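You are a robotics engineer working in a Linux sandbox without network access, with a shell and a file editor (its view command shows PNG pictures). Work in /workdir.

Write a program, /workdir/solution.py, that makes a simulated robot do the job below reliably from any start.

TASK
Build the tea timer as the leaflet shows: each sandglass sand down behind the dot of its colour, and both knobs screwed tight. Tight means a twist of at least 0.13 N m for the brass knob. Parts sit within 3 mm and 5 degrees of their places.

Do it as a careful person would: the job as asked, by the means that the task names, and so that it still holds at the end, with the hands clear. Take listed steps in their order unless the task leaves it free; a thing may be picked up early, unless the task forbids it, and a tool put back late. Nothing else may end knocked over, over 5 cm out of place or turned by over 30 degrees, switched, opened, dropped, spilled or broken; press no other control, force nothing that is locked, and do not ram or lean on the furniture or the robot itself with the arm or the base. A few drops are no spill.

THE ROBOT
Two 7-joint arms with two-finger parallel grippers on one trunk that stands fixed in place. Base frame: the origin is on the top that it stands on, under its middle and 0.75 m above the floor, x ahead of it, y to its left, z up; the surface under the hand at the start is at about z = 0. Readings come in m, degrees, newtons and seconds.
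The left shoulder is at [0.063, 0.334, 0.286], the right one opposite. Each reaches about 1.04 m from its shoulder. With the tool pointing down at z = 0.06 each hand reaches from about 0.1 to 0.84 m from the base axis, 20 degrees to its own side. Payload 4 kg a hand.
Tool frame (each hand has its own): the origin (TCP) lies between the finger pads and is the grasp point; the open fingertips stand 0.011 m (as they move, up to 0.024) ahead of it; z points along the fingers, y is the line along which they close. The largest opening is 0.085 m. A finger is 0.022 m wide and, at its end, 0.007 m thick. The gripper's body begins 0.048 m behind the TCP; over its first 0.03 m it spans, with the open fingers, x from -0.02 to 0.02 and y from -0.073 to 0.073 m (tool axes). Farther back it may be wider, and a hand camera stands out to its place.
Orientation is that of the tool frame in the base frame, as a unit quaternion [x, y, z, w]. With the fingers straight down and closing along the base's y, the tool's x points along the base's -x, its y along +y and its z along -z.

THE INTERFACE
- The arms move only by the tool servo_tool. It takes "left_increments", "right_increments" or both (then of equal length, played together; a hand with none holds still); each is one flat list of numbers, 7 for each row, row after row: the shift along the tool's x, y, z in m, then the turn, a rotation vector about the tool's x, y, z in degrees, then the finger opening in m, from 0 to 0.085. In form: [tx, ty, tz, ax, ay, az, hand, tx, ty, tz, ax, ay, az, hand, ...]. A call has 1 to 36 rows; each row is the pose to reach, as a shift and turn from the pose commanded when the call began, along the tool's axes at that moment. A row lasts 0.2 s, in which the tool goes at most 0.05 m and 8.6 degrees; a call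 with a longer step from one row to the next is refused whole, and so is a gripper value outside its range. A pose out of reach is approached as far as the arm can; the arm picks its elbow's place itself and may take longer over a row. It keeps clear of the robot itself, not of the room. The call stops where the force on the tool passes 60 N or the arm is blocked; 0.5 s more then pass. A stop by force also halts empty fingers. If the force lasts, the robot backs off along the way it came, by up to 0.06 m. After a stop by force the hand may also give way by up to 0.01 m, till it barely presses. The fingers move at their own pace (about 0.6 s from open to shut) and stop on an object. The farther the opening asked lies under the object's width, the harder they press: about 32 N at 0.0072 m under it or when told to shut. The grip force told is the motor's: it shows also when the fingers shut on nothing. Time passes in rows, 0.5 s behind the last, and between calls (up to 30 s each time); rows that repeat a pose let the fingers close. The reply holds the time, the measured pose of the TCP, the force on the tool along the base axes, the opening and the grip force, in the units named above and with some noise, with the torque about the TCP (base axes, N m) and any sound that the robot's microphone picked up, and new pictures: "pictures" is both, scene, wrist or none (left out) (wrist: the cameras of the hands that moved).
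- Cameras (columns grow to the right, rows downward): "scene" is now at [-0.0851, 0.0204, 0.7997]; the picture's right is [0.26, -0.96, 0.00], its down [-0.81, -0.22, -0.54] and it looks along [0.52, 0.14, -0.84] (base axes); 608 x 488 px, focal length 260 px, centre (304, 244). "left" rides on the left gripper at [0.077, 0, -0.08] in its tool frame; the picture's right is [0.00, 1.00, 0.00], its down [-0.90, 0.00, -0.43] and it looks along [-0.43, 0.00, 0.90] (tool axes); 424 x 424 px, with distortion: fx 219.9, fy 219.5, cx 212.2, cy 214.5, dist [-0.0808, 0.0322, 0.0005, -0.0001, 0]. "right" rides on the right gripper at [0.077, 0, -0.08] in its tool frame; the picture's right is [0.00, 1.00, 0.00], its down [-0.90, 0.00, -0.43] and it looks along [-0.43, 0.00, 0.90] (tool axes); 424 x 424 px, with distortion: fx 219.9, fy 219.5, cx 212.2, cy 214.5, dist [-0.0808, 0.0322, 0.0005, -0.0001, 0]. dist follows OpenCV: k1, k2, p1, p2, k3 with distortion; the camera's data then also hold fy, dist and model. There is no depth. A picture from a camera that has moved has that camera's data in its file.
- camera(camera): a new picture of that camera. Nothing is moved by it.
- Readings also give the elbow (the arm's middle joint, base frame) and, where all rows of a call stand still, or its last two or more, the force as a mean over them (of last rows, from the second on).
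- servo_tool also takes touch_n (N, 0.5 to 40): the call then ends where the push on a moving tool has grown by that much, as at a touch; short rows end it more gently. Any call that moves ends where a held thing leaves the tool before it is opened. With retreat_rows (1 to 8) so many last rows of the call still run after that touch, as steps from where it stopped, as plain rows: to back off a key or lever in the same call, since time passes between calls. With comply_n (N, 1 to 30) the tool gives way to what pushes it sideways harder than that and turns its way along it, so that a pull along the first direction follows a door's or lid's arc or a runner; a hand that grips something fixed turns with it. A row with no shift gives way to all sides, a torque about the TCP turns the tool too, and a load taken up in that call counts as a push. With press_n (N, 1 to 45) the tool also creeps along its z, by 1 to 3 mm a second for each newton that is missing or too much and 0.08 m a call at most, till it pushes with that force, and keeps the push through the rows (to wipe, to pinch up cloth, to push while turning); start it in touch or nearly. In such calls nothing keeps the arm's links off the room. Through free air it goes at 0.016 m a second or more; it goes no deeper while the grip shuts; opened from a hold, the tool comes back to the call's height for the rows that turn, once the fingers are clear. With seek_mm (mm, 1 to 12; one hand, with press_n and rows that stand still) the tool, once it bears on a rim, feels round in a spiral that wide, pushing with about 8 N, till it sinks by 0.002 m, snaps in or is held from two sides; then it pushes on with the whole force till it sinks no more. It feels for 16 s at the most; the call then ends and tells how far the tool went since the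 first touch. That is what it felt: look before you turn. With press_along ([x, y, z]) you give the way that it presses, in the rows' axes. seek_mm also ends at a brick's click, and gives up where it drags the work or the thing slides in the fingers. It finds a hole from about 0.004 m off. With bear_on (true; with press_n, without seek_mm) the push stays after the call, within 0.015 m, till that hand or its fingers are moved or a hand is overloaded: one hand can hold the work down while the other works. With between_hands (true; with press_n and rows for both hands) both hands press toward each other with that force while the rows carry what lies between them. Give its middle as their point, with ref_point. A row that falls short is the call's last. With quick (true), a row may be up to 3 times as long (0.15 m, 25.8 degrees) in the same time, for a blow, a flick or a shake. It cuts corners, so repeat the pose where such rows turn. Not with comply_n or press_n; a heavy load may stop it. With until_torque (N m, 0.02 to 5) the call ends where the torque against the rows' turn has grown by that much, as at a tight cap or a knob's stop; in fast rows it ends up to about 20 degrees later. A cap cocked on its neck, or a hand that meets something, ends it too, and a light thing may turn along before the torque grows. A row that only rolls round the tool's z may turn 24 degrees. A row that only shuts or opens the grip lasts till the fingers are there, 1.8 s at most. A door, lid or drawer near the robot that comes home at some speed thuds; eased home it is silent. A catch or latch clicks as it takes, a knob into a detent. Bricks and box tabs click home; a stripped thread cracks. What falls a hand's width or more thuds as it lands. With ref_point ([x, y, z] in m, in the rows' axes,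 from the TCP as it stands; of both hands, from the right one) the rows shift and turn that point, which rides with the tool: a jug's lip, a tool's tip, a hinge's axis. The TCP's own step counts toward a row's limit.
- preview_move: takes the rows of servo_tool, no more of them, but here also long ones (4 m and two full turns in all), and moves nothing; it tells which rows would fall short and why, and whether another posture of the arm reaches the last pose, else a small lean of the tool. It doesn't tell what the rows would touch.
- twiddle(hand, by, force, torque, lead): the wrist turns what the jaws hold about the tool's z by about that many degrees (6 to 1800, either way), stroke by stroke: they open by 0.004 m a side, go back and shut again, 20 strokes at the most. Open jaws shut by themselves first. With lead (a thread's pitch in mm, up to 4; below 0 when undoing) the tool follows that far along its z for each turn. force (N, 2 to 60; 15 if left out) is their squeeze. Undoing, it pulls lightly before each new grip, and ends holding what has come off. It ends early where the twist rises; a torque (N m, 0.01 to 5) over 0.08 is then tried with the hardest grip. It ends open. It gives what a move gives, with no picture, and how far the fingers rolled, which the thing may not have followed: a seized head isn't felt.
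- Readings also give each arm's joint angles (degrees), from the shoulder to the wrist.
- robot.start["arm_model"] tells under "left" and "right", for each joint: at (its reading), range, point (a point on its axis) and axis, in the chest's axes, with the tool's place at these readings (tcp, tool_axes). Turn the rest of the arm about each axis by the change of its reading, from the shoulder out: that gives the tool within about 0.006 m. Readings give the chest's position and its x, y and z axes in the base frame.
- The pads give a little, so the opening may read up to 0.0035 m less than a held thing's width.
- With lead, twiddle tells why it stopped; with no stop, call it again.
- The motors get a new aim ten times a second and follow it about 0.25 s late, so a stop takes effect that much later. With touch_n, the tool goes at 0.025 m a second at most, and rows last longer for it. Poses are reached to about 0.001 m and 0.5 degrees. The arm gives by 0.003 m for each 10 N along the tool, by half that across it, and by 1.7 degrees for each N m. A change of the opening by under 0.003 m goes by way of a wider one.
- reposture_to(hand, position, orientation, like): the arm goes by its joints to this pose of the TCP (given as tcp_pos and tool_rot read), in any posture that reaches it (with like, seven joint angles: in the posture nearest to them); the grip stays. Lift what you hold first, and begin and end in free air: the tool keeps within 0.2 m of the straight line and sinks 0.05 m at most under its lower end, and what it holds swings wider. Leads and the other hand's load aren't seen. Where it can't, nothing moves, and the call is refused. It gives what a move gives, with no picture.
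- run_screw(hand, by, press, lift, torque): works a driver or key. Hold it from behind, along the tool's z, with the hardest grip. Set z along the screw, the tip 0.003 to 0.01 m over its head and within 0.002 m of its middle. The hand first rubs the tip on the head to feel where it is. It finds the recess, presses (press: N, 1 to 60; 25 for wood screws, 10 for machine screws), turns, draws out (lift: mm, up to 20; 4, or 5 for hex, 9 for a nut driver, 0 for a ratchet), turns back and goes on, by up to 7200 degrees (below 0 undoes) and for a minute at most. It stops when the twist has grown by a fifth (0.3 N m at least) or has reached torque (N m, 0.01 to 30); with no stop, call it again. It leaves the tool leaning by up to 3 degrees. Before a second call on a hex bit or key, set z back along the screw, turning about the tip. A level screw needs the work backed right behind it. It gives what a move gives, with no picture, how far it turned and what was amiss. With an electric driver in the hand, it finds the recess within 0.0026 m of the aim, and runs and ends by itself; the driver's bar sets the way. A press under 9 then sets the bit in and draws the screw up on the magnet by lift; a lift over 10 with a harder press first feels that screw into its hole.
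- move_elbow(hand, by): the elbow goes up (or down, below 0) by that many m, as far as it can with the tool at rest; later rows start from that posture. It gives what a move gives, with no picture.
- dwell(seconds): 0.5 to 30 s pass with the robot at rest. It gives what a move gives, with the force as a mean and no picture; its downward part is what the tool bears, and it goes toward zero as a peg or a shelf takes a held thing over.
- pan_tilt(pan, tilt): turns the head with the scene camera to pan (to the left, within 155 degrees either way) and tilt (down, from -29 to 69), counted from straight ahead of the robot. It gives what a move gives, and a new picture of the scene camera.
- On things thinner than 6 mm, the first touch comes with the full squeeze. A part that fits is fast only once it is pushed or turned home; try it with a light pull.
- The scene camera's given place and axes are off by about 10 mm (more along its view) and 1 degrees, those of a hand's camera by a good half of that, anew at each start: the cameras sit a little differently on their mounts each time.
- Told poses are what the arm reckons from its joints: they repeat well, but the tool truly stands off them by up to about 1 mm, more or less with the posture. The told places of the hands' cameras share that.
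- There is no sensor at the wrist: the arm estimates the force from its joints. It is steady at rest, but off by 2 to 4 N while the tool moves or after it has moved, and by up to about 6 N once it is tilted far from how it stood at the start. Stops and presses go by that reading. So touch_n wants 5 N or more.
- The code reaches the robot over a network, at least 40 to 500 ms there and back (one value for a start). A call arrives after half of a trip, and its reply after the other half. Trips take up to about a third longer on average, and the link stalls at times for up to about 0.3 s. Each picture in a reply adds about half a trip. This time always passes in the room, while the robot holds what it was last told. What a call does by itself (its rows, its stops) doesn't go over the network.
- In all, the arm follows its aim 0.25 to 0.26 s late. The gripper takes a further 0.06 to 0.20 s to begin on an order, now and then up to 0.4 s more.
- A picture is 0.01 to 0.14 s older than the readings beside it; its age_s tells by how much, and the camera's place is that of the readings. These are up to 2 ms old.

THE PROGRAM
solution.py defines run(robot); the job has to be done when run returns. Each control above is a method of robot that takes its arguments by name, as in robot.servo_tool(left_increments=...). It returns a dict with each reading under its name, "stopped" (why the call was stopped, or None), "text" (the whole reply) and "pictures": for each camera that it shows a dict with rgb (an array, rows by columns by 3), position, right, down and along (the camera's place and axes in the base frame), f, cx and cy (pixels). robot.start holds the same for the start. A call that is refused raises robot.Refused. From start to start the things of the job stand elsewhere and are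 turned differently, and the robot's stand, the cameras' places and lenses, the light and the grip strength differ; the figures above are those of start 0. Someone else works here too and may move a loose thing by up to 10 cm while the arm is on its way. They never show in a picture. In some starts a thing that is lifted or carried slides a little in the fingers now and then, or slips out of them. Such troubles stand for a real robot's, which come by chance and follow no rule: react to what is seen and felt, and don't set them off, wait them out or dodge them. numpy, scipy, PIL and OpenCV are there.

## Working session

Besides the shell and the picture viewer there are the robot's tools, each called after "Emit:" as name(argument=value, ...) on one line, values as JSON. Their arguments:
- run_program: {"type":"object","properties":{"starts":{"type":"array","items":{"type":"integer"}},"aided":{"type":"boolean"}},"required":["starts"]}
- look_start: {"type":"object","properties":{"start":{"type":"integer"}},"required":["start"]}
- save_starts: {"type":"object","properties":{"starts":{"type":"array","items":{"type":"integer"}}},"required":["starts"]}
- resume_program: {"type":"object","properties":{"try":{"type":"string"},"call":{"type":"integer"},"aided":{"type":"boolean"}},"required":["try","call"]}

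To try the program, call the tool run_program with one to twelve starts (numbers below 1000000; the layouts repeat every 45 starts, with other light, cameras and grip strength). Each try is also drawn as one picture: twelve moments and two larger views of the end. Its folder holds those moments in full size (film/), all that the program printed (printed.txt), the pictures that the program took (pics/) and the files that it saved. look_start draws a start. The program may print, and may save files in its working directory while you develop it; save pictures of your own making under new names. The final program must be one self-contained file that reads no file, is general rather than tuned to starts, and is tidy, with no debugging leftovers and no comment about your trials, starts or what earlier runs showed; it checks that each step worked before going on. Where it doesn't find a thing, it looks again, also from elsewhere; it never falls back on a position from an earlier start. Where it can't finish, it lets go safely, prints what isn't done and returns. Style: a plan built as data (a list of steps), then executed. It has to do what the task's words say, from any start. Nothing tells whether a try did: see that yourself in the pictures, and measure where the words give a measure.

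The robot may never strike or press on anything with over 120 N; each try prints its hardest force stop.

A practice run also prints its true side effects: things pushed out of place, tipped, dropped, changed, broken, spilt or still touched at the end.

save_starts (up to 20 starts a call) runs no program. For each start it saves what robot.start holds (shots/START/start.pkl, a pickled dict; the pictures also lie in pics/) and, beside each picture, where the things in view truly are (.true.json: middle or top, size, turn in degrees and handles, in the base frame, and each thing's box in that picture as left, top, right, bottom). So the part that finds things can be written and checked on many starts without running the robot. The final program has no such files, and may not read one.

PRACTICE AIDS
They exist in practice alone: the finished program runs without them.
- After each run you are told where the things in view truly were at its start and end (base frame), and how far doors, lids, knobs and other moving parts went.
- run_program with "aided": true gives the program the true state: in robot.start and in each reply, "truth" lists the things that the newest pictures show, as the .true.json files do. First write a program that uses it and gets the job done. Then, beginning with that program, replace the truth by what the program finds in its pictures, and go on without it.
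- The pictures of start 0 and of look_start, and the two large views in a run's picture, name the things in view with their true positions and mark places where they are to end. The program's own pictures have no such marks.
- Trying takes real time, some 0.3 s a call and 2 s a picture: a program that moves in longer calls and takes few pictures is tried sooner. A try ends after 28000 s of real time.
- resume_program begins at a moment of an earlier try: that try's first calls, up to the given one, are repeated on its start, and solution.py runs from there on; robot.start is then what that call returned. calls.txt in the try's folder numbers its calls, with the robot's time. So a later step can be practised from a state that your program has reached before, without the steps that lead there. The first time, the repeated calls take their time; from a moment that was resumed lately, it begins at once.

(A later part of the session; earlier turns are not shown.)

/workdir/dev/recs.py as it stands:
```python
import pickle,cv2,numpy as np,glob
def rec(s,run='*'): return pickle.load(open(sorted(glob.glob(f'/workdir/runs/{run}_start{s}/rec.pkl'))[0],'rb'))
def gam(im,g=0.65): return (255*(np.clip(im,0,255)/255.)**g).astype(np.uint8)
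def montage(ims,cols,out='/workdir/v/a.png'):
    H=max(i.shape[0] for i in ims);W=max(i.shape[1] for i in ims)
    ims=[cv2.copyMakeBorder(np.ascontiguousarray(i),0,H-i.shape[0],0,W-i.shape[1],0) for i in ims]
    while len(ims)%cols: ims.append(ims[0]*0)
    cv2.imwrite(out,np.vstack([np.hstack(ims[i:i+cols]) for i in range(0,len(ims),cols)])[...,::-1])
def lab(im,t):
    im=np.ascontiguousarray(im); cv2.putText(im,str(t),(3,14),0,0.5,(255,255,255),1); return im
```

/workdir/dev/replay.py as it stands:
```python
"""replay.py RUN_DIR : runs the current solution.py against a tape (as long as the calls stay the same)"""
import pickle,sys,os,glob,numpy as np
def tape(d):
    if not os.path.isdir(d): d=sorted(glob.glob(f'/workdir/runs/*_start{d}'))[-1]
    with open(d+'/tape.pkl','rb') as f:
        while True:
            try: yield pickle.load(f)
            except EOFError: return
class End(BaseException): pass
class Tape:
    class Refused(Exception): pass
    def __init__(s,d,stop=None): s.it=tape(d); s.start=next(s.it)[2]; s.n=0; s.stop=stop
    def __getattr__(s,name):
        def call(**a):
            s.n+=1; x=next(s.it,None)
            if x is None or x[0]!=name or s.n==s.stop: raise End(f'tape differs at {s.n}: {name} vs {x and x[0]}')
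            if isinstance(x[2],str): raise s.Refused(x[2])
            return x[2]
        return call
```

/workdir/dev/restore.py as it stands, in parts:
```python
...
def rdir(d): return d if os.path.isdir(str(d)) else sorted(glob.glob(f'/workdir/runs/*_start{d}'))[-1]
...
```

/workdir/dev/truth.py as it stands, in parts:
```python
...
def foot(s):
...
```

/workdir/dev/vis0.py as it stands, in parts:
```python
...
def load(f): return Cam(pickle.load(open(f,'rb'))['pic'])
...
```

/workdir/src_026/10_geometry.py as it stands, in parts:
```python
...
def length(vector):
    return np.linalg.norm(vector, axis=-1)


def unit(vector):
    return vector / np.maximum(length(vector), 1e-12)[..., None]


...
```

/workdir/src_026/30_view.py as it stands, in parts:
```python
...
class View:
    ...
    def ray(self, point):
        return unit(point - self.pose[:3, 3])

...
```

Emit:
run_program(starts=[2036,2037,2038,2039,2040,2041,2042,2043,2044,2045,2046,2047])

```text
start 2036: the program ran to its end; ended at 1406 s after 501 calls; force stops 0; side effects: none; picture: runs/026_start2036/film.png
truly, at the start (base frame, m): red sandglass middle [0.251, 0.23, 0.02], turned 78.0 degrees; green sandglass middle [0.233, 0.178, 0.057], turned -81.0 degrees; yellow sandglass middle [0.282, 0.257, 0.057], turned -81.0 degrees; turned pillar middle [0.338, -0.206, 0.05], turned -89.0 degrees; turned pillar middle [0.339, -0.291, 0.05], turned -89.0 degrees; walnut top plate middle [0.22, -0.253, 0.022], turned -89.0 degrees; brass knob middle [0.345, -0.135, 0.01], turned -30.0 degrees; brass knob middle [0.276, -0.266, 0.018], turned -163.0 degrees; kettle lid middle [0.456, -0.172, 0.207], turned to 80.0 degrees (shut 0.0, open 80.0); kettle lid button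 middle [0.452, -0.195, 0.148], slid to -0.0 (shut 0.0, open 0.003); electric kettle middle [0.461, -0.14, 0.074], turned -99.0 degrees; kettle switch middle [0.451, -0.201, 0.016], turned to 0.0 degrees (shut 0.0, open 14.0); stoneware cup middle [0.418, -0.013, 0.035], turned 111.0 degrees; stoneware cup middle [0.518, -0.013, 0.035], turned -23.0 degrees; tea timer leaflet middle [0.632, 0.155, 0.147], turned -90.0 degrees; stoneware cup middle [0.419, 0.075, 0.035], turned 44.0 degrees
truly, at the end (base frame, m): red sandglass middle [0.245, -0.039, 0.066], turned 162.0 degrees; green sandglass middle [0.244, 0.04, 0.066], turned -141.0 degrees; yellow sandglass middle [0.245, 0.001, 0.066], turned -111.0 degrees; turned pillar middle [0.244, 0.073, 0.066], turned -22.0 degrees; turned pillar middle [0.246, -0.071, 0.066], turned -74.0 degrees; walnut top plate middle [0.245, 0.001, 0.114], turned -89.0 degrees; brass knob middle [0.245, -0.072, 0.129], turned -45.0 degrees; brass knob middle [0.245, 0.072, 0.129], turned -113.0 degrees
truly, parts that move: kettle lid turns from 0 (shut) to 80 (open) degrees: 80 at the start, 80 to 80 on the way, 80 at the end; kettle lid button slides from 0 (shut) to 3 (open) mm: -0 at the start, -0 to -0 on the way, -0 at the end; kettle switch turns from 0 (shut) to 14 (open) degrees: 0 at the start, 0 to 0 on the way, 0 at the end; earbud case lid turns from 0 (shut) to 100 (open) degrees: -0 at the start, -0 to -0 on the way, -0 at the end
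Try 1 to set a knob on the left rod: the left arm was stopped: stopped (left hand): the held thing left the tool; the commanded pose is now the measured one.
The tea timer is built.

start 2037: the program ran to its end; ended at 1328 s after 463 calls; force stops 0; side effects: none; picture: runs/026_start2037/film.png
truly, at the start (base frame, m): red sandglass middle [0.164, 0.282, 0.057], turned -90.0 degrees; green sandglass middle [0.209, 0.207, 0.057], turned -90.0 degrees; yellow sandglass middle [0.269, 0.276, 0.057], turned -90.0 degrees; turned pillar middle [0.324, -0.203, 0.05], turned -94.0 degrees; turned pillar middle [0.318, -0.288, 0.05], turned -94.0 degrees; walnut top plate middle [0.203, -0.24, 0.022], turned -94.0 degrees; brass knob middle [0.271, -0.2, 0.018], turned 176.0 degrees; brass knob middle [0.251, -0.318, 0.018], turned 135.0 degrees; kettle lid middle [0.456, -0.175, 0.207], turned to 80.0 degrees (shut 0.0, open 80.0); kettle lid button middle [0.454, -0.198, 0.148], slid to -0.0 (shut 0.0, open 0.003); electric kettle middle [0.459, -0.142, 0.074], turned -96.0 degrees; kettle switch middle [0.453, -0.204, 0.016], turned to 0.0 degrees (shut 0.0, open 14.0); tea timer leaflet middle [0.632, 0.155, 0.147], turned -90.0 degrees; stoneware cup middle [0.418, -0.013, 0.035], turned 111.0 degrees; bottle cap middle [0.65, 0.473, 0.174], turned -52.0 degrees; stoneware cup middle [0.518, -0.013, 0.035], turned -23.0 degrees
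truly, at the end (base frame, m): red sandglass middle [0.245, -0.039, 0.066], turned 0.0 degrees; green sandglass middle [0.247, 0.04, 0.066], turned -105.0 degrees; yellow sandglass middle [0.247, 0.001, 0.066], turned -165.0 degrees; turned pillar middle [0.246, 0.072, 0.066], turned -34.0 degrees; turned pillar middle [0.247, -0.072, 0.066], turned -49.0 degrees; walnut top plate middle [0.246, 0.0, 0.114], turned -90.0 degrees; brass knob middle [0.246, 0.072, 0.129], turned -124.0 degrees; brass knob middle [0.246, -0.072, 0.129], turned 106.0 degrees
truly, parts that move: kettle lid turns from 0 (shut) to 80 (open) degrees: 80 at the start, 80 to 80 on the way, 80 at the end; kettle lid button slides from 0 (shut) to 3 (open) mm: -0 at the start, -0 to -0 on the way, -0 at the end; kettle switch turns from 0 (shut) to 14 (open) degrees: 0 at the start, 0 to 0 on the way, 0 at the end; earbud case lid turns from 0 (shut) to 100 (open) degrees: -0 at the start, -0 to -0 on the way, -0 at the end
The tea timer is built.

start 2038: the program ran to its end; ended at 1174 s after 437 calls; force stops 0; side effects: none; picture: runs/026_start2038/film.png
truly, at the start (base frame, m): red sandglass middle [0.274, 0.199, 0.056], turned 16.0 degrees; green sandglass middle [0.279, 0.126, 0.057], turned -101.0 degrees; yellow sandglass middle [0.336, 0.208, 0.056], turned 126.0 degrees; turned pillar middle [0.352, -0.212, 0.05], turned -91.0 degrees; turned pillar middle [0.35, -0.297, 0.05], turned -91.0 degrees; walnut top plate middle [0.233, -0.255, 0.022], turned -91.0 degrees; brass knob middle [0.293, -0.224, 0.018], turned -114.0 degrees; brass knob middle [0.304, -0.32, 0.018], turned -110.0 degrees; kettle lid middle [0.506, -0.222, 0.207],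 turned to 80.0 degrees (shut 0.0, open 80.0); kettle lid button middle [0.502, -0.245, 0.148], slid to -0.0 (shut 0.0, open 0.003); electric kettle middle [0.511, -0.19, 0.074], turned -99.0 degrees; kettle switch middle [0.501, -0.251, 0.016], turned to 0.0 degrees (shut 0.0, open 14.0); stoneware cup middle [0.469, 0.025, 0.035], turned 44.0 degrees; tea timer leaflet middle [0.682, 0.105, 0.147], turned -90.0 degrees; stoneware cup middle [0.468, -0.063, 0.035], turned 111.0 degrees; stoneware cup middle [0.577, 0.029, 0.035], turned -90.0 degrees
truly, at the end (base frame, m): red sandglass middle [0.293, -0.09, 0.066], turned -49.0 degrees; green sandglass middle [0.294, -0.011, 0.066], turned -132.0 degrees; yellow sandglass middle [0.294, -0.051, 0.066], turned 125.0 degrees; turned pillar middle [0.295, 0.021, 0.066], turned -113.0 degrees; turned pillar middle [0.292, -0.122, 0.066], turned -68.0 degrees; walnut top plate middle [0.294, -0.051, 0.114], turned -91.0 degrees; brass knob middle [0.295, 0.022, 0.129], turned -43.0 degrees; brass knob middle [0.293, -0.122, 0.129], turned -39.0 degrees
truly, parts that move: kettle lid turns from 0 (shut) to 80 (open) degrees: 80 at the start, 80 to 80 on the way, 80 at the end; kettle lid button slides from 0 (shut) to 3 (open) mm: -0 at the start, -0 to -0 on the way, -0 at the end; kettle switch turns from 0 (shut) to 14 (open) degrees: 0 at the start, 0 to 0 on the way, 0 at the end; top desk drawer slides from 0 (shut) to 360 (open) mm: 0 at the start, 0 to 0 on the way, 0 at the end; earbud case lid turns from 0 (shut) to 100 (open) degrees: -0 at the start, -0 to -0 on the way, -0 at the end
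The tea timer is built.

start 2039: the program ran to its end; ended at 1171 s after 439 calls; force stops 0; side effects: none; picture: runs/026_start2039/film.png
truly, at the start (base frame, m): red sandglass middle [0.211, 0.232, 0.057], turned -89.0 degrees; green sandglass middle [0.253, 0.197, 0.056], turned 15.0 degrees; yellow sandglass middle [0.316, 0.228, 0.057], turned -89.0 degrees; turned pillar middle [0.363, -0.21, 0.05], turned -117.0 degrees; turned pillar middle [0.325, -0.286, 0.05], turned -117.0 degrees; walnut top plate middle [0.238, -0.197, 0.022], turned -117.0 degrees; brass knob middle [0.334, -0.178, 0.018], turned 14.0 degrees; brass knob middle [0.262, -0.278, 0.018], turned 126.0 degrees; kettle lid middle [0.506, -0.172, 0.207], turned to 80.0 degrees (shut 0.0, open 80.0); kettle lid button middle [0.502, -0.195, 0.148], slid to -0.0 (shut 0.0, open 0.003); electric kettle middle [0.511, -0.14, 0.074], turned -99.0 degrees; stoneware cup middle [0.469, 0.075, 0.035], turned 44.0 degrees; kettle switch middle [0.501, -0.201, 0.016], turned to 0.0 degrees (shut 0.0, open 14.0); tea timer leaflet middle [0.682, 0.155, 0.147], turned -90.0 degrees; stoneware cup middle [0.468, -0.013, 0.035], turned 111.0 degrees; stoneware cup middle [0.577, 0.079, 0.035], turned -90.0 degrees
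truly, at the end (base frame, m): red sandglass middle [0.294, -0.041, 0.066], turned -104.0 degrees; green sandglass middle [0.293, 0.04, 0.066], turned -5.0 degrees; yellow sandglass middle [0.294, 0.001, 0.066], turned -134.0 degrees; turned pillar middle [0.293, 0.072, 0.066], turned -82.0 degrees; turned pillar middle [0.295, -0.072, 0.066], turned 172.0 degrees; walnut top plate middle [0.294, -0.001, 0.114], turned -89.0 degrees; brass knob middle [0.294, 0.072, 0.129], turned -13.0 degrees; brass knob middle [0.295, -0.072, 0.129], turned 35.0 degrees
truly, parts that move: kettle lid turns from 0 (shut) to 80 (open) degrees: 80 at the start, 80 to 80 on the way, 80 at the end; kettle lid button slides from 0 (shut) to 3 (open) mm: -0 at the start, -0 to -0 on the way, -0 at the end; kettle switch turns from 0 (shut) to 14 (open) degrees: 0 at the start, 0 to 0 on the way, 0 at the end; top desk drawer slides from 0 (shut) to 360 (open) mm: 0 at the start, 0 to 0 on the way, 0 at the end; earbud case lid turns from 0 (shut) to 100 (open) degrees: -0 at the start, -0 to -0 on the way, -0 at the end
The tea timer is built.

start 2040: the program ran to its end; ended at 1482 s after 517 calls; force stops 0; side effects: none; picture: runs/026_start2040/film.png
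truly, at the start (base frame, m): red sandglass middle [0.257, 0.237, 0.056], turned -163.0 degrees; green sandglass middle [0.21, 0.115, 0.048], turned -52.0 degrees; yellow sandglass middle [0.315, 0.219, 0.025], turned 145.0 degrees; turned pillar middle [0.342, -0.199, 0.05], turned -105.0 degrees; turned pillar middle [0.32, -0.281, 0.05], turned -105.0 degrees; walnut top plate middle [0.216, -0.212, 0.022], turned -105.0 degrees; brass knob middle [0.291, -0.185, 0.018], turned 165.0 degrees; brass knob middle [0.278, -0.242, 0.018], turned 144.0 degrees; kettle lid middle [0.506, -0.172, 0.207], turned to 80.0 degrees (shut 0.0, open 80.0); kettle lid button middle [0.502, -0.195, 0.148], slid to -0.0 (shut 0.0, open 0.003); tea timer leaflet middle [0.682, 0.155, 0.147], turned -90.0 degrees; electric kettle middle [0.511, -0.14, 0.074], turned -99.0 degrees; stoneware cup middle [0.469, 0.075, 0.035], turned 44.0 degrees; stoneware cup middle [0.577, 0.079, 0.035], turned -90.0 degrees; kettle switch middle [0.501, -0.201, 0.016], turned to 0.0 degrees (shut 0.0, open 14.0); sandglass board middle [0.306, 0.233, 0.008], turned -87.0 degrees
truly, at the end (base frame, m): red sandglass middle [0.296, -0.039, 0.066], turned 177.0 degrees; green sandglass middle [0.296, 0.041, 0.066], turned -68.0 degrees; yellow sandglass middle [0.296, 0.0, 0.066], turned -9.0 degrees; turned pillar middle [0.297, 0.073, 0.066], turned -76.0 degrees; turned pillar middle [0.295, -0.072, 0.066], turned -165.0 degrees; walnut top plate middle [0.296, 0.0, 0.114], turned -91.0 degrees; brass knob middle [0.295, -0.072, 0.129], turned 143.0 degrees; brass knob middle [0.296, 0.072, 0.129], turned -160.0 degrees
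truly, parts that move: kettle lid turns from 0 (shut) to 80 (open) degrees: 80 at the start, 80 to 80 on the way, 80 at the end; kettle lid button slides from 0 (shut) to 3 (open) mm: -0 at the start, -0 to -0 on the way, -0 at the end; kettle switch turns from 0 (shut) to 14 (open) degrees: 0 at the start, 0 to 0 on the way, 0 at the end; top desk drawer slides from 0 (shut) to 360 (open) mm: 0 at the start, 0 to 0 on the way, 0 at the end; earbud case lid turns from 0 (shut) to 100 (open) degrees: -0 at the start, -0 to -0 on the way, -0 at the end; middle desk drawer slides from 0 (shut) to 360 (open) mm: 0 at the start, 0 to 0 on the way, 0 at the end
Try 1 to set a knob on the left rod: the brass knob slipped out of the fingers.
Try 1 to set a knob on the right rod: the brass knob is no longer where it was seen.
Try 2 to set a knob on the right rod: the fingers did not get round the brass knob.
The tea timer is built.

start 2041: the program ran to its end; ended at 1731 s after 702 calls; force stops 0; side effects: none; picture: runs/026_start2041/film.png
truly, at the start (base frame, m): red sandglass middle [0.268, 0.272, 0.057], turned -86.0 degrees; green sandglass middle [0.288, 0.13, 0.048], turned -154.0 degrees; yellow sandglass middle [0.346, 0.256, 0.056], turned -117.0 degrees; turned pillar middle [0.367, -0.187, 0.05], turned -90.0 degrees; turned pillar middle [0.367, -0.272, 0.05], turned -90.0 degrees; walnut top plate middle [0.249, -0.232, 0.022], turned -90.0 degrees; brass knob middle [0.376, -0.028, 0.01], turned -62.0 degrees; brass knob middle [0.303, -0.239, 0.018], turned 69.0 degrees; kettle lid middle [0.506, -0.172, 0.207], turned to 80.0 degrees (shut 0.0, open 80.0); kettle lid button middle [0.502, -0.195, 0.148], slid to -0.0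 (shut 0.0, open 0.003); electric kettle middle [0.511, -0.14, 0.074], turned -99.0 degrees; stoneware cup middle [0.568, -0.013, 0.035], turned -23.0 degrees; stoneware cup middle [0.469, -0.013, 0.035], turned 111.0 degrees; kettle switch middle [0.501, -0.201, 0.016], turned to 0.0 degrees (shut 0.0, open 14.0); tea timer leaflet middle [0.682, 0.155, 0.147], turned -90.0 degrees; earbud case lid middle [0.432, 0.446, 0.02], turned to -0.0 degrees (shut 0.0, open 100.0)
truly, at the end (base frame, m): red sandglass middle [0.295, -0.04, 0.066], turned -131.0 degrees; green sandglass middle [0.293, 0.039, 0.066], turned 132.0 degrees; yellow sandglass middle [0.294, 0.0, 0.066], turned -116.0 degrees; turned pillar middle [0.293, 0.072, 0.066], turned -83.0 degrees; turned pillar middle [0.296, -0.073, 0.066], turned -23.0 degrees; walnut top plate middle [0.294, -0.001, 0.114], turned -89.0 degrees; brass knob middle [0.294, 0.071, 0.129], turned -98.0 degrees; brass knob middle [0.295, -0.073, 0.129], turned -22.0 degrees
truly, parts that move: kettle lid turns from 0 (shut) to 80 (open) degrees: 80 at the start, 80 to 80 on the way, 80 at the end; kettle lid button slides from 0 (shut) to 3 (open) mm: -0 at the start, -0 to -0 on the way, -0 at the end; kettle switch turns from 0 (shut) to 14 (open) degrees: 0 at the start, 0 to 0 on the way, 0 at the end; earbud case lid turns from 0 (shut) to 100 (open) degrees: -0 at the start, -0 to -0 on the way, -0 at the end; top desk drawer slides from 0 (shut) to 360 (open) mm: 0 at the start, 0 to 0 on the way, 0 at the end
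Try 1 to set a knob on the right rod: the brass knob slipped out of the fingers.
Try 2 to set a knob on the right rod: the left arm has no free way.
Try 3 to set a knob on the right rod: the left arm has no free way.
Try 4 to set a knob on the right rod: the left arm has no free way.
Try 5 to set a knob on the right rod: the left arm has no free way.
Try 6 to set a knob on the right rod: the left arm has no free way.
The tea timer is built.

start 2042: the program ran to its end; ended at 1334 s after 485 calls; force stops 0; side effects: none; picture: runs/026_start2042/film.png
truly, at the start (base frame, m): red sandglass middle [0.199, 0.179, 0.056], turned -42.0 degrees; green sandglass middle [0.26, 0.014, 0.027], turned 153.0 degrees; yellow sandglass middle [0.284, 0.17, 0.057], turned -86.0 degrees; turned pillar middle [0.289, -0.279, 0.05], turned -77.0 degrees; turned pillar middle [0.308, -0.361, 0.05], turned -77.0 degrees; walnut top plate middle [0.184, -0.348, 0.022], turned -77.0 degrees; brass knob middle [0.238, -0.29, 0.018], turned -167.0 degrees; brass knob middle [0.26, -0.411, 0.018], turned -87.0 degrees; kettle lid middle [0.456, -0.272, 0.207], turned to 80.0 degrees (shut 0.0, open 80.0); kettle lid button middle [0.452, -0.295, 0.148], slid to -0.0 (shut 0.0, open 0.003); tea timer leaflet middle [0.632, 0.055, 0.147], turned -90.0 degrees; stoneware cup middle [0.527, -0.021, 0.035], turned -90.0 degrees; electric kettle middle [0.461, -0.24, 0.074], turned -99.0 degrees; kettle switch middle [0.451, -0.301, 0.016], turned to 0.0 degrees (shut 0.0, open 14.0); stoneware cup middle [0.518, -0.113, 0.035], turned -23.0 degrees; stoneware cup middle [0.419, -0.025, 0.035], turned 44.0 degrees
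truly, at the end (base frame, m): red sandglass middle [0.244, -0.14, 0.066], turned 17.0 degrees; green sandglass middle [0.244, -0.06, 0.066], turned -88.0 degrees; yellow sandglass middle [0.244, -0.1, 0.066], turned -175.0 degrees; turned pillar middle [0.244, -0.028, 0.066], turned -67.0 degrees; turned pillar middle [0.244, -0.172, 0.066], turned -92.0 degrees; walnut top plate middle [0.243, -0.1, 0.114], turned 90.0 degrees; brass knob middle [0.244, -0.029, 0.129], turned 162.0 degrees; brass knob middle [0.244, -0.173, 0.129], turned -168.0 degrees
truly, parts that move: kettle lid turns from 0 (shut) to 80 (open) degrees: 80 at the start, 80 to 80 on the way, 80 at the end; kettle lid button slides from 0 (shut) to 3 (open) mm: -0 at the start, -0 to -0 on the way, -0 at the end; kettle switch turns from 0 (shut) to 14 (open) degrees: 0 at the start, 0 to 0 on the way, 0 at the end; earbud case lid turns from 0 (shut) to 100 (open) degrees: -0 at the start, -0 to -0 on the way, -0 at the end
The tea timer is built.

start 2043: the program ran to its end; ended at 1262 s after 436 calls; force stops 0; side effects: none; picture: runs/026_start2043/film.png
truly, at the start (base frame, m): red sandglass middle [0.214, 0.308, 0.057], turned -97.0 degrees; green sandglass middle [0.229, 0.201, 0.056], turned -57.0 degrees; yellow sandglass middle [0.307, 0.315, 0.056], turned -170.0 degrees; turned pillar middle [0.345, -0.117, 0.05], turned -84.0 degrees; turned pillar middle [0.354, -0.202, 0.05], turned -84.0 degrees; walnut top plate middle [0.232, -0.174, 0.022], turned -84.0 degrees; brass knob middle [0.292, -0.123, 0.018], turned -174.0 degrees; brass knob middle [0.301, -0.207, 0.018], turned -174.0 degrees; kettle lid middle [0.506, -0.122, 0.207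], turned to 80.0 degrees (shut 0.0, open 80.0); kettle lid button middle [0.502, -0.145, 0.148], slid to -0.0 (shut 0.0, open 0.003); tea timer leaflet middle [0.682, 0.205, 0.147], turned -90.0 degrees; bottle cap middle [0.7, 0.523, 0.174], turned -52.0 degrees; stoneware cup middle [0.469, 0.125, 0.035], turned 44.0 degrees; electric kettle middle [0.511, -0.09, 0.074], turned -99.0 degrees; stoneware cup middle [0.577, 0.129, 0.035], turned -90.0 degrees; earbud case lid middle [0.432, 0.496, 0.02], turned to -0.0 degrees (shut 0.0, open 100.0)
truly, at the end (base frame, m): red sandglass middle [0.295, 0.01, 0.066], turned -97.0 degrees; green sandglass middle [0.296, 0.09, 0.066], turned -102.0 degrees; yellow sandglass middle [0.296, 0.051, 0.066], turned -126.0 degrees; turned pillar middle [0.295, 0.122, 0.066], turned -86.0 degrees; turned pillar middle [0.296, -0.021, 0.066], turned -38.0 degrees; walnut top plate middle [0.296, 0.05, 0.114], turned -90.0 degrees; brass knob middle [0.295, 0.122, 0.129], turned 151.0 degrees; brass knob middle [0.296, -0.022, 0.129], turned 148.0 degrees
truly, parts that move: kettle lid turns from 0 (shut) to 80 (open) degrees: 80 at the start, 80 to 80 on the way, 80 at the end; kettle lid button slides from 0 (shut) to 3 (open) mm: -0 at the start, -0 to -0 on the way, -0 at the end; earbud case lid turns from 0 (shut) to 100 (open) degrees: -0 at the start, -0 to -0 on the way, -0 at the end; kettle switch turns from 0 (shut) to 14 (open) degrees: 0 at the start, 0 to 0 on the way, 0 at the end; top desk drawer slides from 0 (shut) to 360 (open) mm: 0 at the start, 0 to 0 on the way, 0 at the end
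The tea timer is built.

start 2044: the program ran to its end; ended at 1439 s after 491 calls; force stops 0; side effects: none; picture: runs/026_start2044/film.png
truly, at the start (base frame, m): red sandglass middle [0.292, 0.322, 0.012], turned -84.0 degrees; green sandglass middle [0.351, 0.22, 0.02], turned -98.0 degrees; yellow sandglass middle [0.334, 0.259, 0.057], turned -95.0 degrees; turned pillar middle [0.36, -0.191, 0.05], turned -89.0 degrees; turned pillar middle [0.362, -0.276, 0.05], turned -89.0 degrees; walnut top plate middle [0.243, -0.239, 0.022], turned -89.0 degrees; brass knob middle [0.21, -0.062, 0.01], turned 55.0 degrees; brass knob middle [0.309, -0.277, 0.018], turned -179.0 degrees; kettle lid middle [0.506, -0.172, 0.207], turned to 80.0 degrees (shut 0.0, open 80.0); kettle lid button middle [0.502, -0.195, 0.148], slid to -0.0 (shut 0.0, open 0.003); electric kettle middle [0.511, -0.14, 0.074], turned -99.0 degrees; stoneware cup middle [0.468, -0.013, 0.035], turned 111.0 degrees; kettle switch middle [0.501, -0.201, 0.016], turned to 0.0 degrees (shut 0.0, open 14.0); stoneware cup middle [0.568, -0.013, 0.035], turned -23.0 degrees; stoneware cup middle [0.469, 0.075, 0.035], turned 44.0 degrees; slate timer foot middle [0.295, 0.0, 0.065], turned -90.0 degrees
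truly, at the end (base frame, m): red sandglass middle [0.296, -0.04, 0.066], turned -88.0 degrees; green sandglass middle [0.295, 0.04, 0.066], turned 82.0 degrees; yellow sandglass middle [0.295, 0.0, 0.066], turned -20.0 degrees; turned pillar middle [0.295, 0.071, 0.066], turned -43.0 degrees; turned pillar middle [0.296, -0.072, 0.066], turned -21.0 degrees; walnut top plate middle [0.296, -0.001, 0.114], turned -90.0 degrees; brass knob middle [0.295, 0.072, 0.129], turned 21.0 degrees; brass knob middle [0.296, -0.072, 0.129], turned 178.0 degrees
truly, parts that move: kettle lid turns from 0 (shut) to 80 (open) degrees: 80 at the start, 80 to 80 on the way, 80 at the end; kettle lid button slides from 0 (shut) to 3 (open) mm: -0 at the start, -0 to -0 on the way, -0 at the end; kettle switch turns from 0 (shut) to 14 (open) degrees: 0 at the start, 0 to 0 on the way, 0 at the end; top desk drawer slides from 0 (shut) to 360 (open) mm: 0 at the start, 0 to 0 on the way, 0 at the end; earbud case lid turns from 0 (shut) to 100 (open) degrees: -0 at the start, -0 to -0 on the way, -0 at the end
Try 1 to set a knob on the right rod: the brass knob is no longer where it was seen.
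The tea timer is built.

start 2045: the program ran to its end; ended at 1470 s after 462 calls; force stops 0; side effects: none; picture: runs/026_start2045/film.png
truly, at the start (base frame, m): red sandglass middle [0.216, 0.385, 0.056], turned -80.0 degrees; green sandglass middle [0.236, 0.23, 0.048], turned 141.0 degrees; yellow sandglass middle [0.296, 0.461, 0.022], turned 2.0 degrees; turned pillar middle [0.289, -0.104, 0.05], turned -91.0 degrees; turned pillar middle [0.288, -0.189, 0.05], turned -91.0 degrees; walnut top plate middle [0.17, -0.147, 0.022], turned -91.0 degrees; brass knob middle [0.236, -0.103, 0.018], turned 179.0 degrees; brass knob middle [0.235, -0.188, 0.018], turned 179.0 degrees; kettle lid middle [0.456, -0.072, 0.207], turned to 80.0 degrees (shut 0.0, open 80.0); kettle lid button middle [0.452, -0.095, 0.148], slid to -0.0 (shut 0.0, open 0.003); electric kettle middle [0.461, -0.04, 0.074], turned -99.0 degrees; stoneware cup middle [0.419, 0.087, 0.035], turned 111.0 degrees; kettle switch middle [0.451, -0.101, 0.016], turned to 0.0 degrees (shut 0.0, open 14.0); stoneware cup middle [0.518, 0.087, 0.035], turned -23.0 degrees; stoneware cup middle [0.419, 0.175, 0.035], turned 44.0 degrees; slate timer foot middle [0.245, 0.1, 0.065], turned -90.0 degrees
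truly, at the end (base frame, m): red sandglass middle [0.245, 0.06, 0.066], turned 115.0 degrees; green sandglass middle [0.245, 0.14, 0.066], turned 81.0 degrees; yellow sandglass middle [0.246, 0.1, 0.066], turned 109.0 degrees; turned pillar middle [0.245, 0.172, 0.066], turned -165.0 degrees; turned pillar middle [0.245, 0.027, 0.066], turned -39.0 degrees; walnut top plate middle [0.246, 0.099, 0.114], turned -90.0 degrees; brass knob middle [0.245, 0.172, 0.129], turned -168.0 degrees; brass knob middle [0.245, 0.028, 0.129], turned 99.0 degrees
truly, parts that move: kettle lid turns from 0 (shut) to 80 (open) degrees: 80 at the start, 80 to 80 on the way, 80 at the end; kettle lid button slides from 0 (shut) to 3 (open) mm: -0 at the start, -0 to -0 on the way, -0 at the end; kettle switch turns from 0 (shut) to 14 (open) degrees: 0 at the start, 0 to 0 on the way, 0 at the end; earbud case lid turns from 0 (shut) to 100 (open) degrees: -0 at the start, -0 to -0 on the way, -0 at the end
The tea timer is built.

start 2046: the program ran to its end; ended at 1258 s after 454 calls; force stops 0; side effects: none; picture: runs/026_start2046/film.png
truly, at the start (base frame, m): red sandglass middle [0.238, 0.229, 0.056], turned -100.0 degrees; green sandglass middle [0.352, 0.163, 0.02], turned 86.0 degrees; yellow sandglass middle [0.324, 0.261, 0.057], turned -80.0 degrees; turned pillar middle [0.357, -0.187, 0.05], turned -85.0 degrees; turned pillar middle [0.364, -0.272, 0.05], turned -85.0 degrees; walnut top plate middle [0.243, -0.243, 0.022], turned -85.0 degrees; brass knob middle [0.317, -0.21, 0.018], turned 161.0 degrees; brass knob middle [0.327, -0.332, 0.013], turned -175.0 degrees; kettle lid middle [0.506, -0.172, 0.207], turned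 to 80.0 degrees (shut 0.0, open 80.0); kettle lid button middle [0.502, -0.195, 0.148], slid to -0.0 (shut 0.0, open 0.003); stoneware cup middle [0.469, 0.075, 0.035], turned 44.0 degrees; stoneware cup middle [0.577, 0.079, 0.035], turned -90.0 degrees; tea timer leaflet middle [0.682, 0.155, 0.147], turned -90.0 degrees; stoneware cup middle [0.468, -0.013, 0.035], turned 111.0 degrees; sandglass board middle [0.276, 0.217, 0.008], turned -80.0 degrees; electric kettle middle [0.511, -0.14, 0.074], turned -99.0 degrees
truly, at the end (base frame, m): red sandglass middle [0.295, -0.038, 0.066], turned -146.0 degrees; green sandglass middle [0.295, 0.041, 0.066], turned 153.0 degrees; yellow sandglass middle [0.295, 0.002, 0.066], turned -170.0 degrees; turned pillar middle [0.295, 0.073, 0.066], turned -102.0 degrees; turned pillar middle [0.295, -0.071, 0.066], turned -23.0 degrees; walnut top plate middle [0.295, 0.001, 0.114], turned -90.0 degrees; brass knob middle [0.295, 0.073, 0.129], turned -159.0 degrees; brass knob middle [0.295, -0.071, 0.129], turned -170.0 degrees
truly, parts that move: kettle lid turns from 0 (shut) to 80 (open) degrees: 80 at the start, 80 to 80 on the way, 80 at the end; kettle lid button slides from 0 (shut) to 3 (open) mm: -0 at the start, -0 to -0 on the way, -0 at the end; kettle switch turns from 0 (shut) to 14 (open) degrees: 0 at the start, 0 to 0 on the way, 0 at the end; top desk drawer slides from 0 (shut) to 360 (open) mm: 0 at the start, 0 to 0 on the way, 0 at the end; earbud case lid turns from 0 (shut) to 100 (open) degrees: -0 at the start, -0 to -0 on the way, -0 at the end
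The tea timer is built.

start 2047: the program ran to its end; ended at 1509 s after 500 calls; force stops 0; side effects: none; picture: runs/026_start2047/film.png
truly, at the start (base frame, m): red sandglass middle [0.168, 0.326, 0.012], turned -134.0 degrees; green sandglass middle [0.166, 0.202, 0.02], turned 65.0 degrees; yellow sandglass middle [0.298, 0.24, 0.057], turned -91.0 degrees; turned pillar middle [0.307, -0.18, 0.05], turned -90.0 degrees; turned pillar middle [0.307, -0.265, 0.05], turned -90.0 degrees; walnut top plate middle [0.189, -0.226, 0.022], turned -90.0 degrees; brass knob middle [0.235, -0.152, 0.018], turned -88.0 degrees; brass knob middle [0.252, -0.317, 0.01], turned -14.0 degrees; kettle lid middle [0.456, -0.172, 0.207], turned to 80.0 degrees (shut 0.0, open 80.0); kettle lid button middle [0.452, -0.195, 0.148], slid to -0.0 (shut 0.0, open 0.003); electric kettle middle [0.461, -0.14, 0.074], turned -99.0 degrees; stoneware cup middle [0.418, -0.013, 0.035], turned 111.0 degrees; tea timer leaflet middle [0.635, 0.158, 0.147], turned -90.0 degrees; kettle switch middle [0.451, -0.201, 0.016], turned to 0.0 degrees (shut 0.0, open 14.0); stoneware cup middle [0.518, -0.013, 0.035], turned -23.0 degrees; stoneware cup middle [0.419, 0.075, 0.035], turned 44.0 degrees
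truly, at the end (base frame, m): red sandglass middle [0.245, -0.04, 0.066], turned 174.0 degrees; green sandglass middle [0.246, 0.04, 0.066], turned 4.0 degrees; yellow sandglass middle [0.245, 0.0, 0.066], turned -152.0 degrees; turned pillar middle [0.246, 0.072, 0.066], turned -45.0 degrees; turned pillar middle [0.245, -0.072, 0.066], turned -23.0 degrees; walnut top plate middle [0.245, 0.0, 0.114], turned -90.0 degrees; brass knob middle [0.246, 0.072, 0.129], turned -122.0 degrees; brass knob middle [0.245, -0.072, 0.129], turned -21.0 degrees
truly, parts that move: kettle lid turns from 0 (shut) to 80 (open) degrees: 80 at the start, 80 to 80 on the way, 80 at the end; kettle lid button slides from 0 (shut) to 3 (open) mm: -0 at the start, -0 to -0 on the way, -0 at the end; kettle switch turns from 0 (shut) to 14 (open) degrees: 0 at the start, 0 to 0 on the way, 0 at the end; earbud case lid turns from 0 (shut) to 100 (open) degrees: -0 at the start, -0 to -0 on the way, -0 at the end
The tea timer is built.
```

```bash
cd /workdir/dev && cat t47.py; ls ../runs | tail -15; python t47.py ../runs/026_start20*; ls -la /workdir/v/a.png
```

```text
"""t47.py rundirs : close-up of the row from the program's own late pictures (no tape needed)"""
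from restore import *
import cv2,json
from PIL import Image
ims=[]
for d in sys.argv[1:]:
    d=rdir(d); fs=sorted(glob.glob(d+'/pics/*.json'),key=lambda f:int(os.path.basename(f).split('_')[0]))[-int(os.environ.get("LAST",60)):]
    s=int(d.split('start')[-1])%45
    import truth; F=truth.foot(s); c=np.array([F[0],F[1],0.06]) if np.ndim(F)==1 else F[:3,3]*(1,1,0)+0.06*Z
    best=None
    for f in fs:
        p=json.load(open(f)); pos=np.array(p['position']); ray=unit(c-pos); R=np.array([p['right'],p['down'],p['along']])
        sc=abs(ray[0])+0.1*(ray[0]>0)+0.8*(ray[2]>-0.5)-0.3*(length(c-pos)<0.15)-(R[2]@ray<0.8)
        if best is None or sc>best[0]: best=(sc,f,p,pos,R)
    sc,f,p,pos,R=best
    pr=lambda x:(lambda q:np.array([p['cx']+p['f']*q[0]/q[2],p['cy']+p['f']*q[1]/q[2]]))(R@(x-pos))
    u=np.array([pr(c),pr(c+0.05*Z)]); ang=np.degrees(np.arctan2(*(u[1]-u[0])*(1,-1)))
    M=cv2.getRotationMatrix2D(tuple(map(float,u[0])),ang,2.0*length(pos-c)/0.25); M[:,2]+=np.array([210,150])-u[0]
    rgb=np.array(Image.open(f[:-5]+'.png').convert('RGB'))
    ims.append(lab(cv2.warpAffine(np.ascontiguousarray(gam(rgb)),M,(420,300),flags=cv2.INTER_CUBIC),f"{d.split('start')[-1]} {os.path.basename(f)[:-5]}"))
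montage(ims,3)
025_start1649
025_start1655
025_start1661
026_start2036
026_start2037
026_start2038
026_start2039
026_start2040
026_start2041
026_start2042
026_start2043
026_start2044
026_start2045
026_start2046
026_start2047
-rw-r--r-- 1 agent agent 1775595 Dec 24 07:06 /workdir/v/a.png
```

```bash
cd /workdir && cat runs/026_start2041/printed.txt; wc -l runs/026_start2041/calls.txt; ls runs/026_start2041; cmp solution.py dev/solution_026.py && echo same; wc -l src/*.py
```

```text
Try 1 to set a knob on the right rod: the brass knob slipped out of the fingers.
Try 2 to set a knob on the right rod: the left arm has no free way.
Try 3 to set a knob on the right rod: the left arm has no free way.
Try 4 to set a knob on the right rod: the left arm has no free way.
Try 5 to set a knob on the right rod: the left arm has no free way.
Try 6 to set a knob on the right rod: the left arm has no free way.
The tea timer is built.
670 runs/026_start2041/calls.txt
calls.txt
film
film.png
pics
printed.txt
solution.py
same
   40 src/00_head.py
  106 src/10_geometry.py
  140 src/20_arm.py
  196 src/30_view.py
  147 src/40_parts.py
  135 src/45_find.py
  228 src/50_rig.py
  249 src/60_bench.py
  489 src/70_job.py
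   41 src/80_plan.py
 1771 total
```

View /workdir/v/a.png

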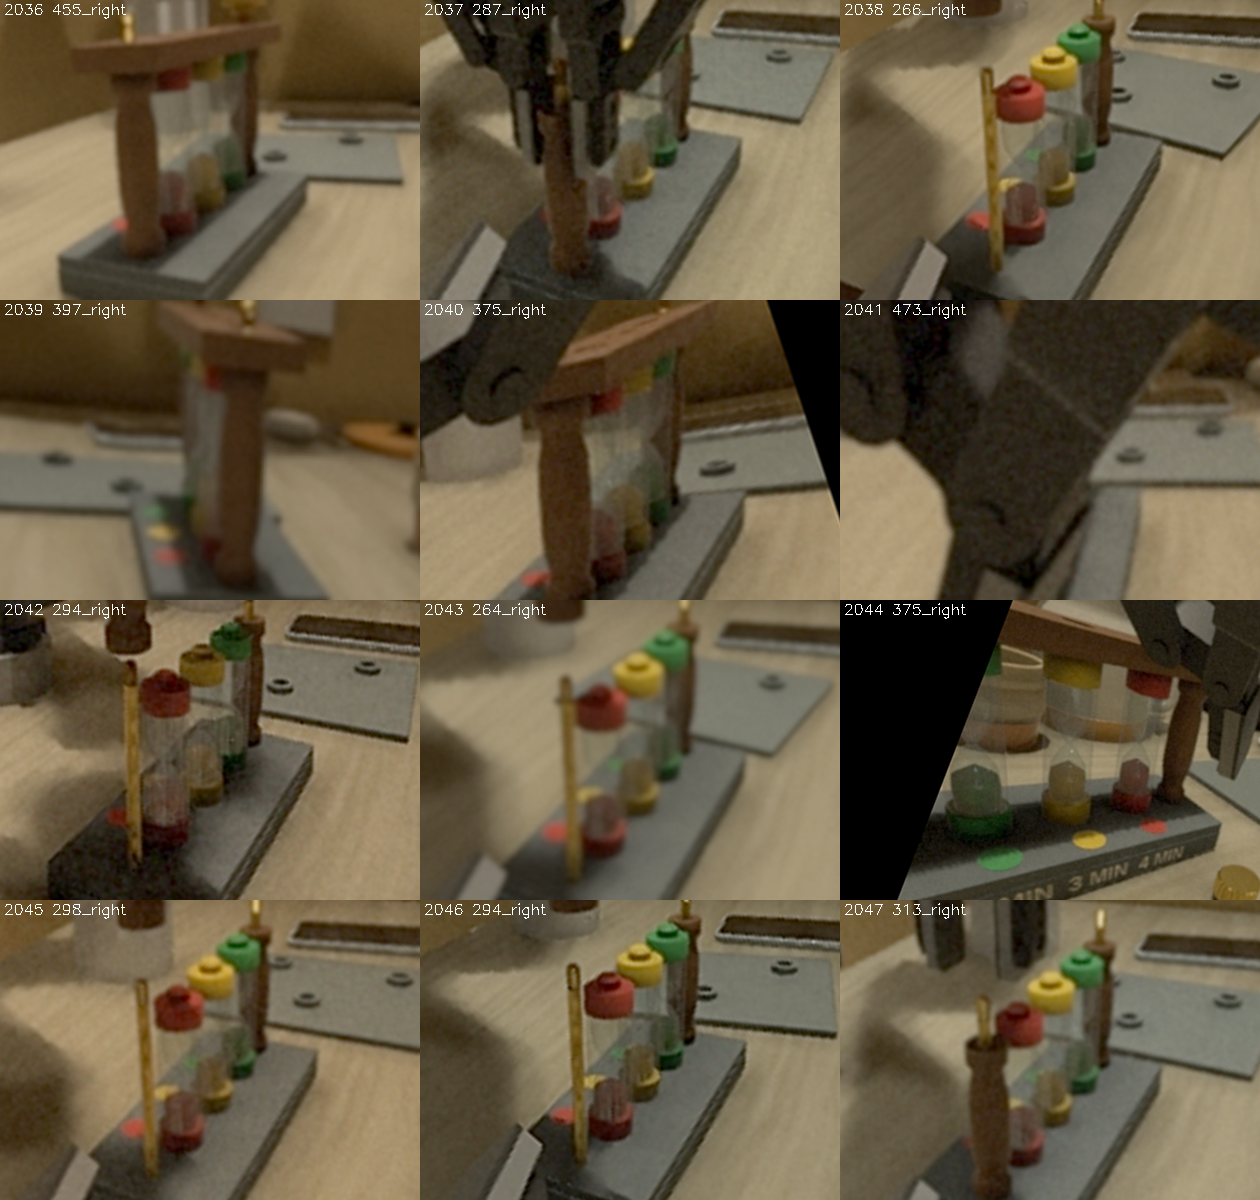

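```bash
cd /workdir/dev && cat > t47b.py <<'EOF'
"""t47b.py rundir... : the six best side views of the row from a whole try"""
from restore import *
import cv2,json,truth
from PIL import Image
ims=[]
for d in sys.argv[1:]:
    d=rdir(d); fs=sorted(glob.glob(d+'/pics/*.json'),key=lambda f:int(os.path.basename(f).split('_')[0]))
    fs=fs[int(len(fs)*0.55):]
    s=int(d.split('start')[-1])%45
    F=truth.foot(s); c=np.array([F[0],F[1],0.06]) if np.ndim(F)==1 else F[:3,3]*(1,1,0)+0.06*Z
    rank=[]
    for f in fs:
        p=json.load(open(f)); pos=np.array(p['position']); ray=unit(c-pos); R=np.array([p['right'],p['down'],p['along']])
        sc=abs(ray[0])+0.1*(ray[0]>0)+0.8*(ray[2]>-0.55)-0.3*(length(c-pos)<0.15)-(R[2]@ray<0.8)-2*(length(c-pos)>0.45)
        rank.append((sc,f,p,pos,R))
    rank.sort(key=lambda r:-r[0]); kept=[]
    for r in rank:
        if all(length(r[3]-k[3])>0.02 for k in kept): kept.append(r)
    for sc,f,p,pos,R in kept[:6]:
        pr=lambda x:(lambda q:np.array([p['cx']+p['f']*q[0]/q[2],p['cy']+p['f']*q[1]/q[2]]))(R@(x-pos))
        u=np.array([pr(c),pr(c+0.05*Z)]); ang=np.degrees(np.arctan2(*(u[1]-u[0])*(1,-1)))
        M=cv2.getRotationMatrix2D(tuple(map(float,u[0])),ang,2.0*length(pos-c)/0.25); M[:,2]+=np.array([210,150])-u[0]
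        rgb=np.array(Image.open(f[:-5]+'.png').convert('RGB'))
        ims.append(lab(cv2.warpAffine(np.ascontiguousarray(gam(rgb)),M,(420,300),flags=cv2.INTER_CUBIC),f"{d.split('start')[-1]} {os.path.basename(f)[:-5]}"))
montage(ims,3)
EOF
python t47b.py ../runs/026_start2039 ../runs/026_start2041
```

```text
(no output)
```

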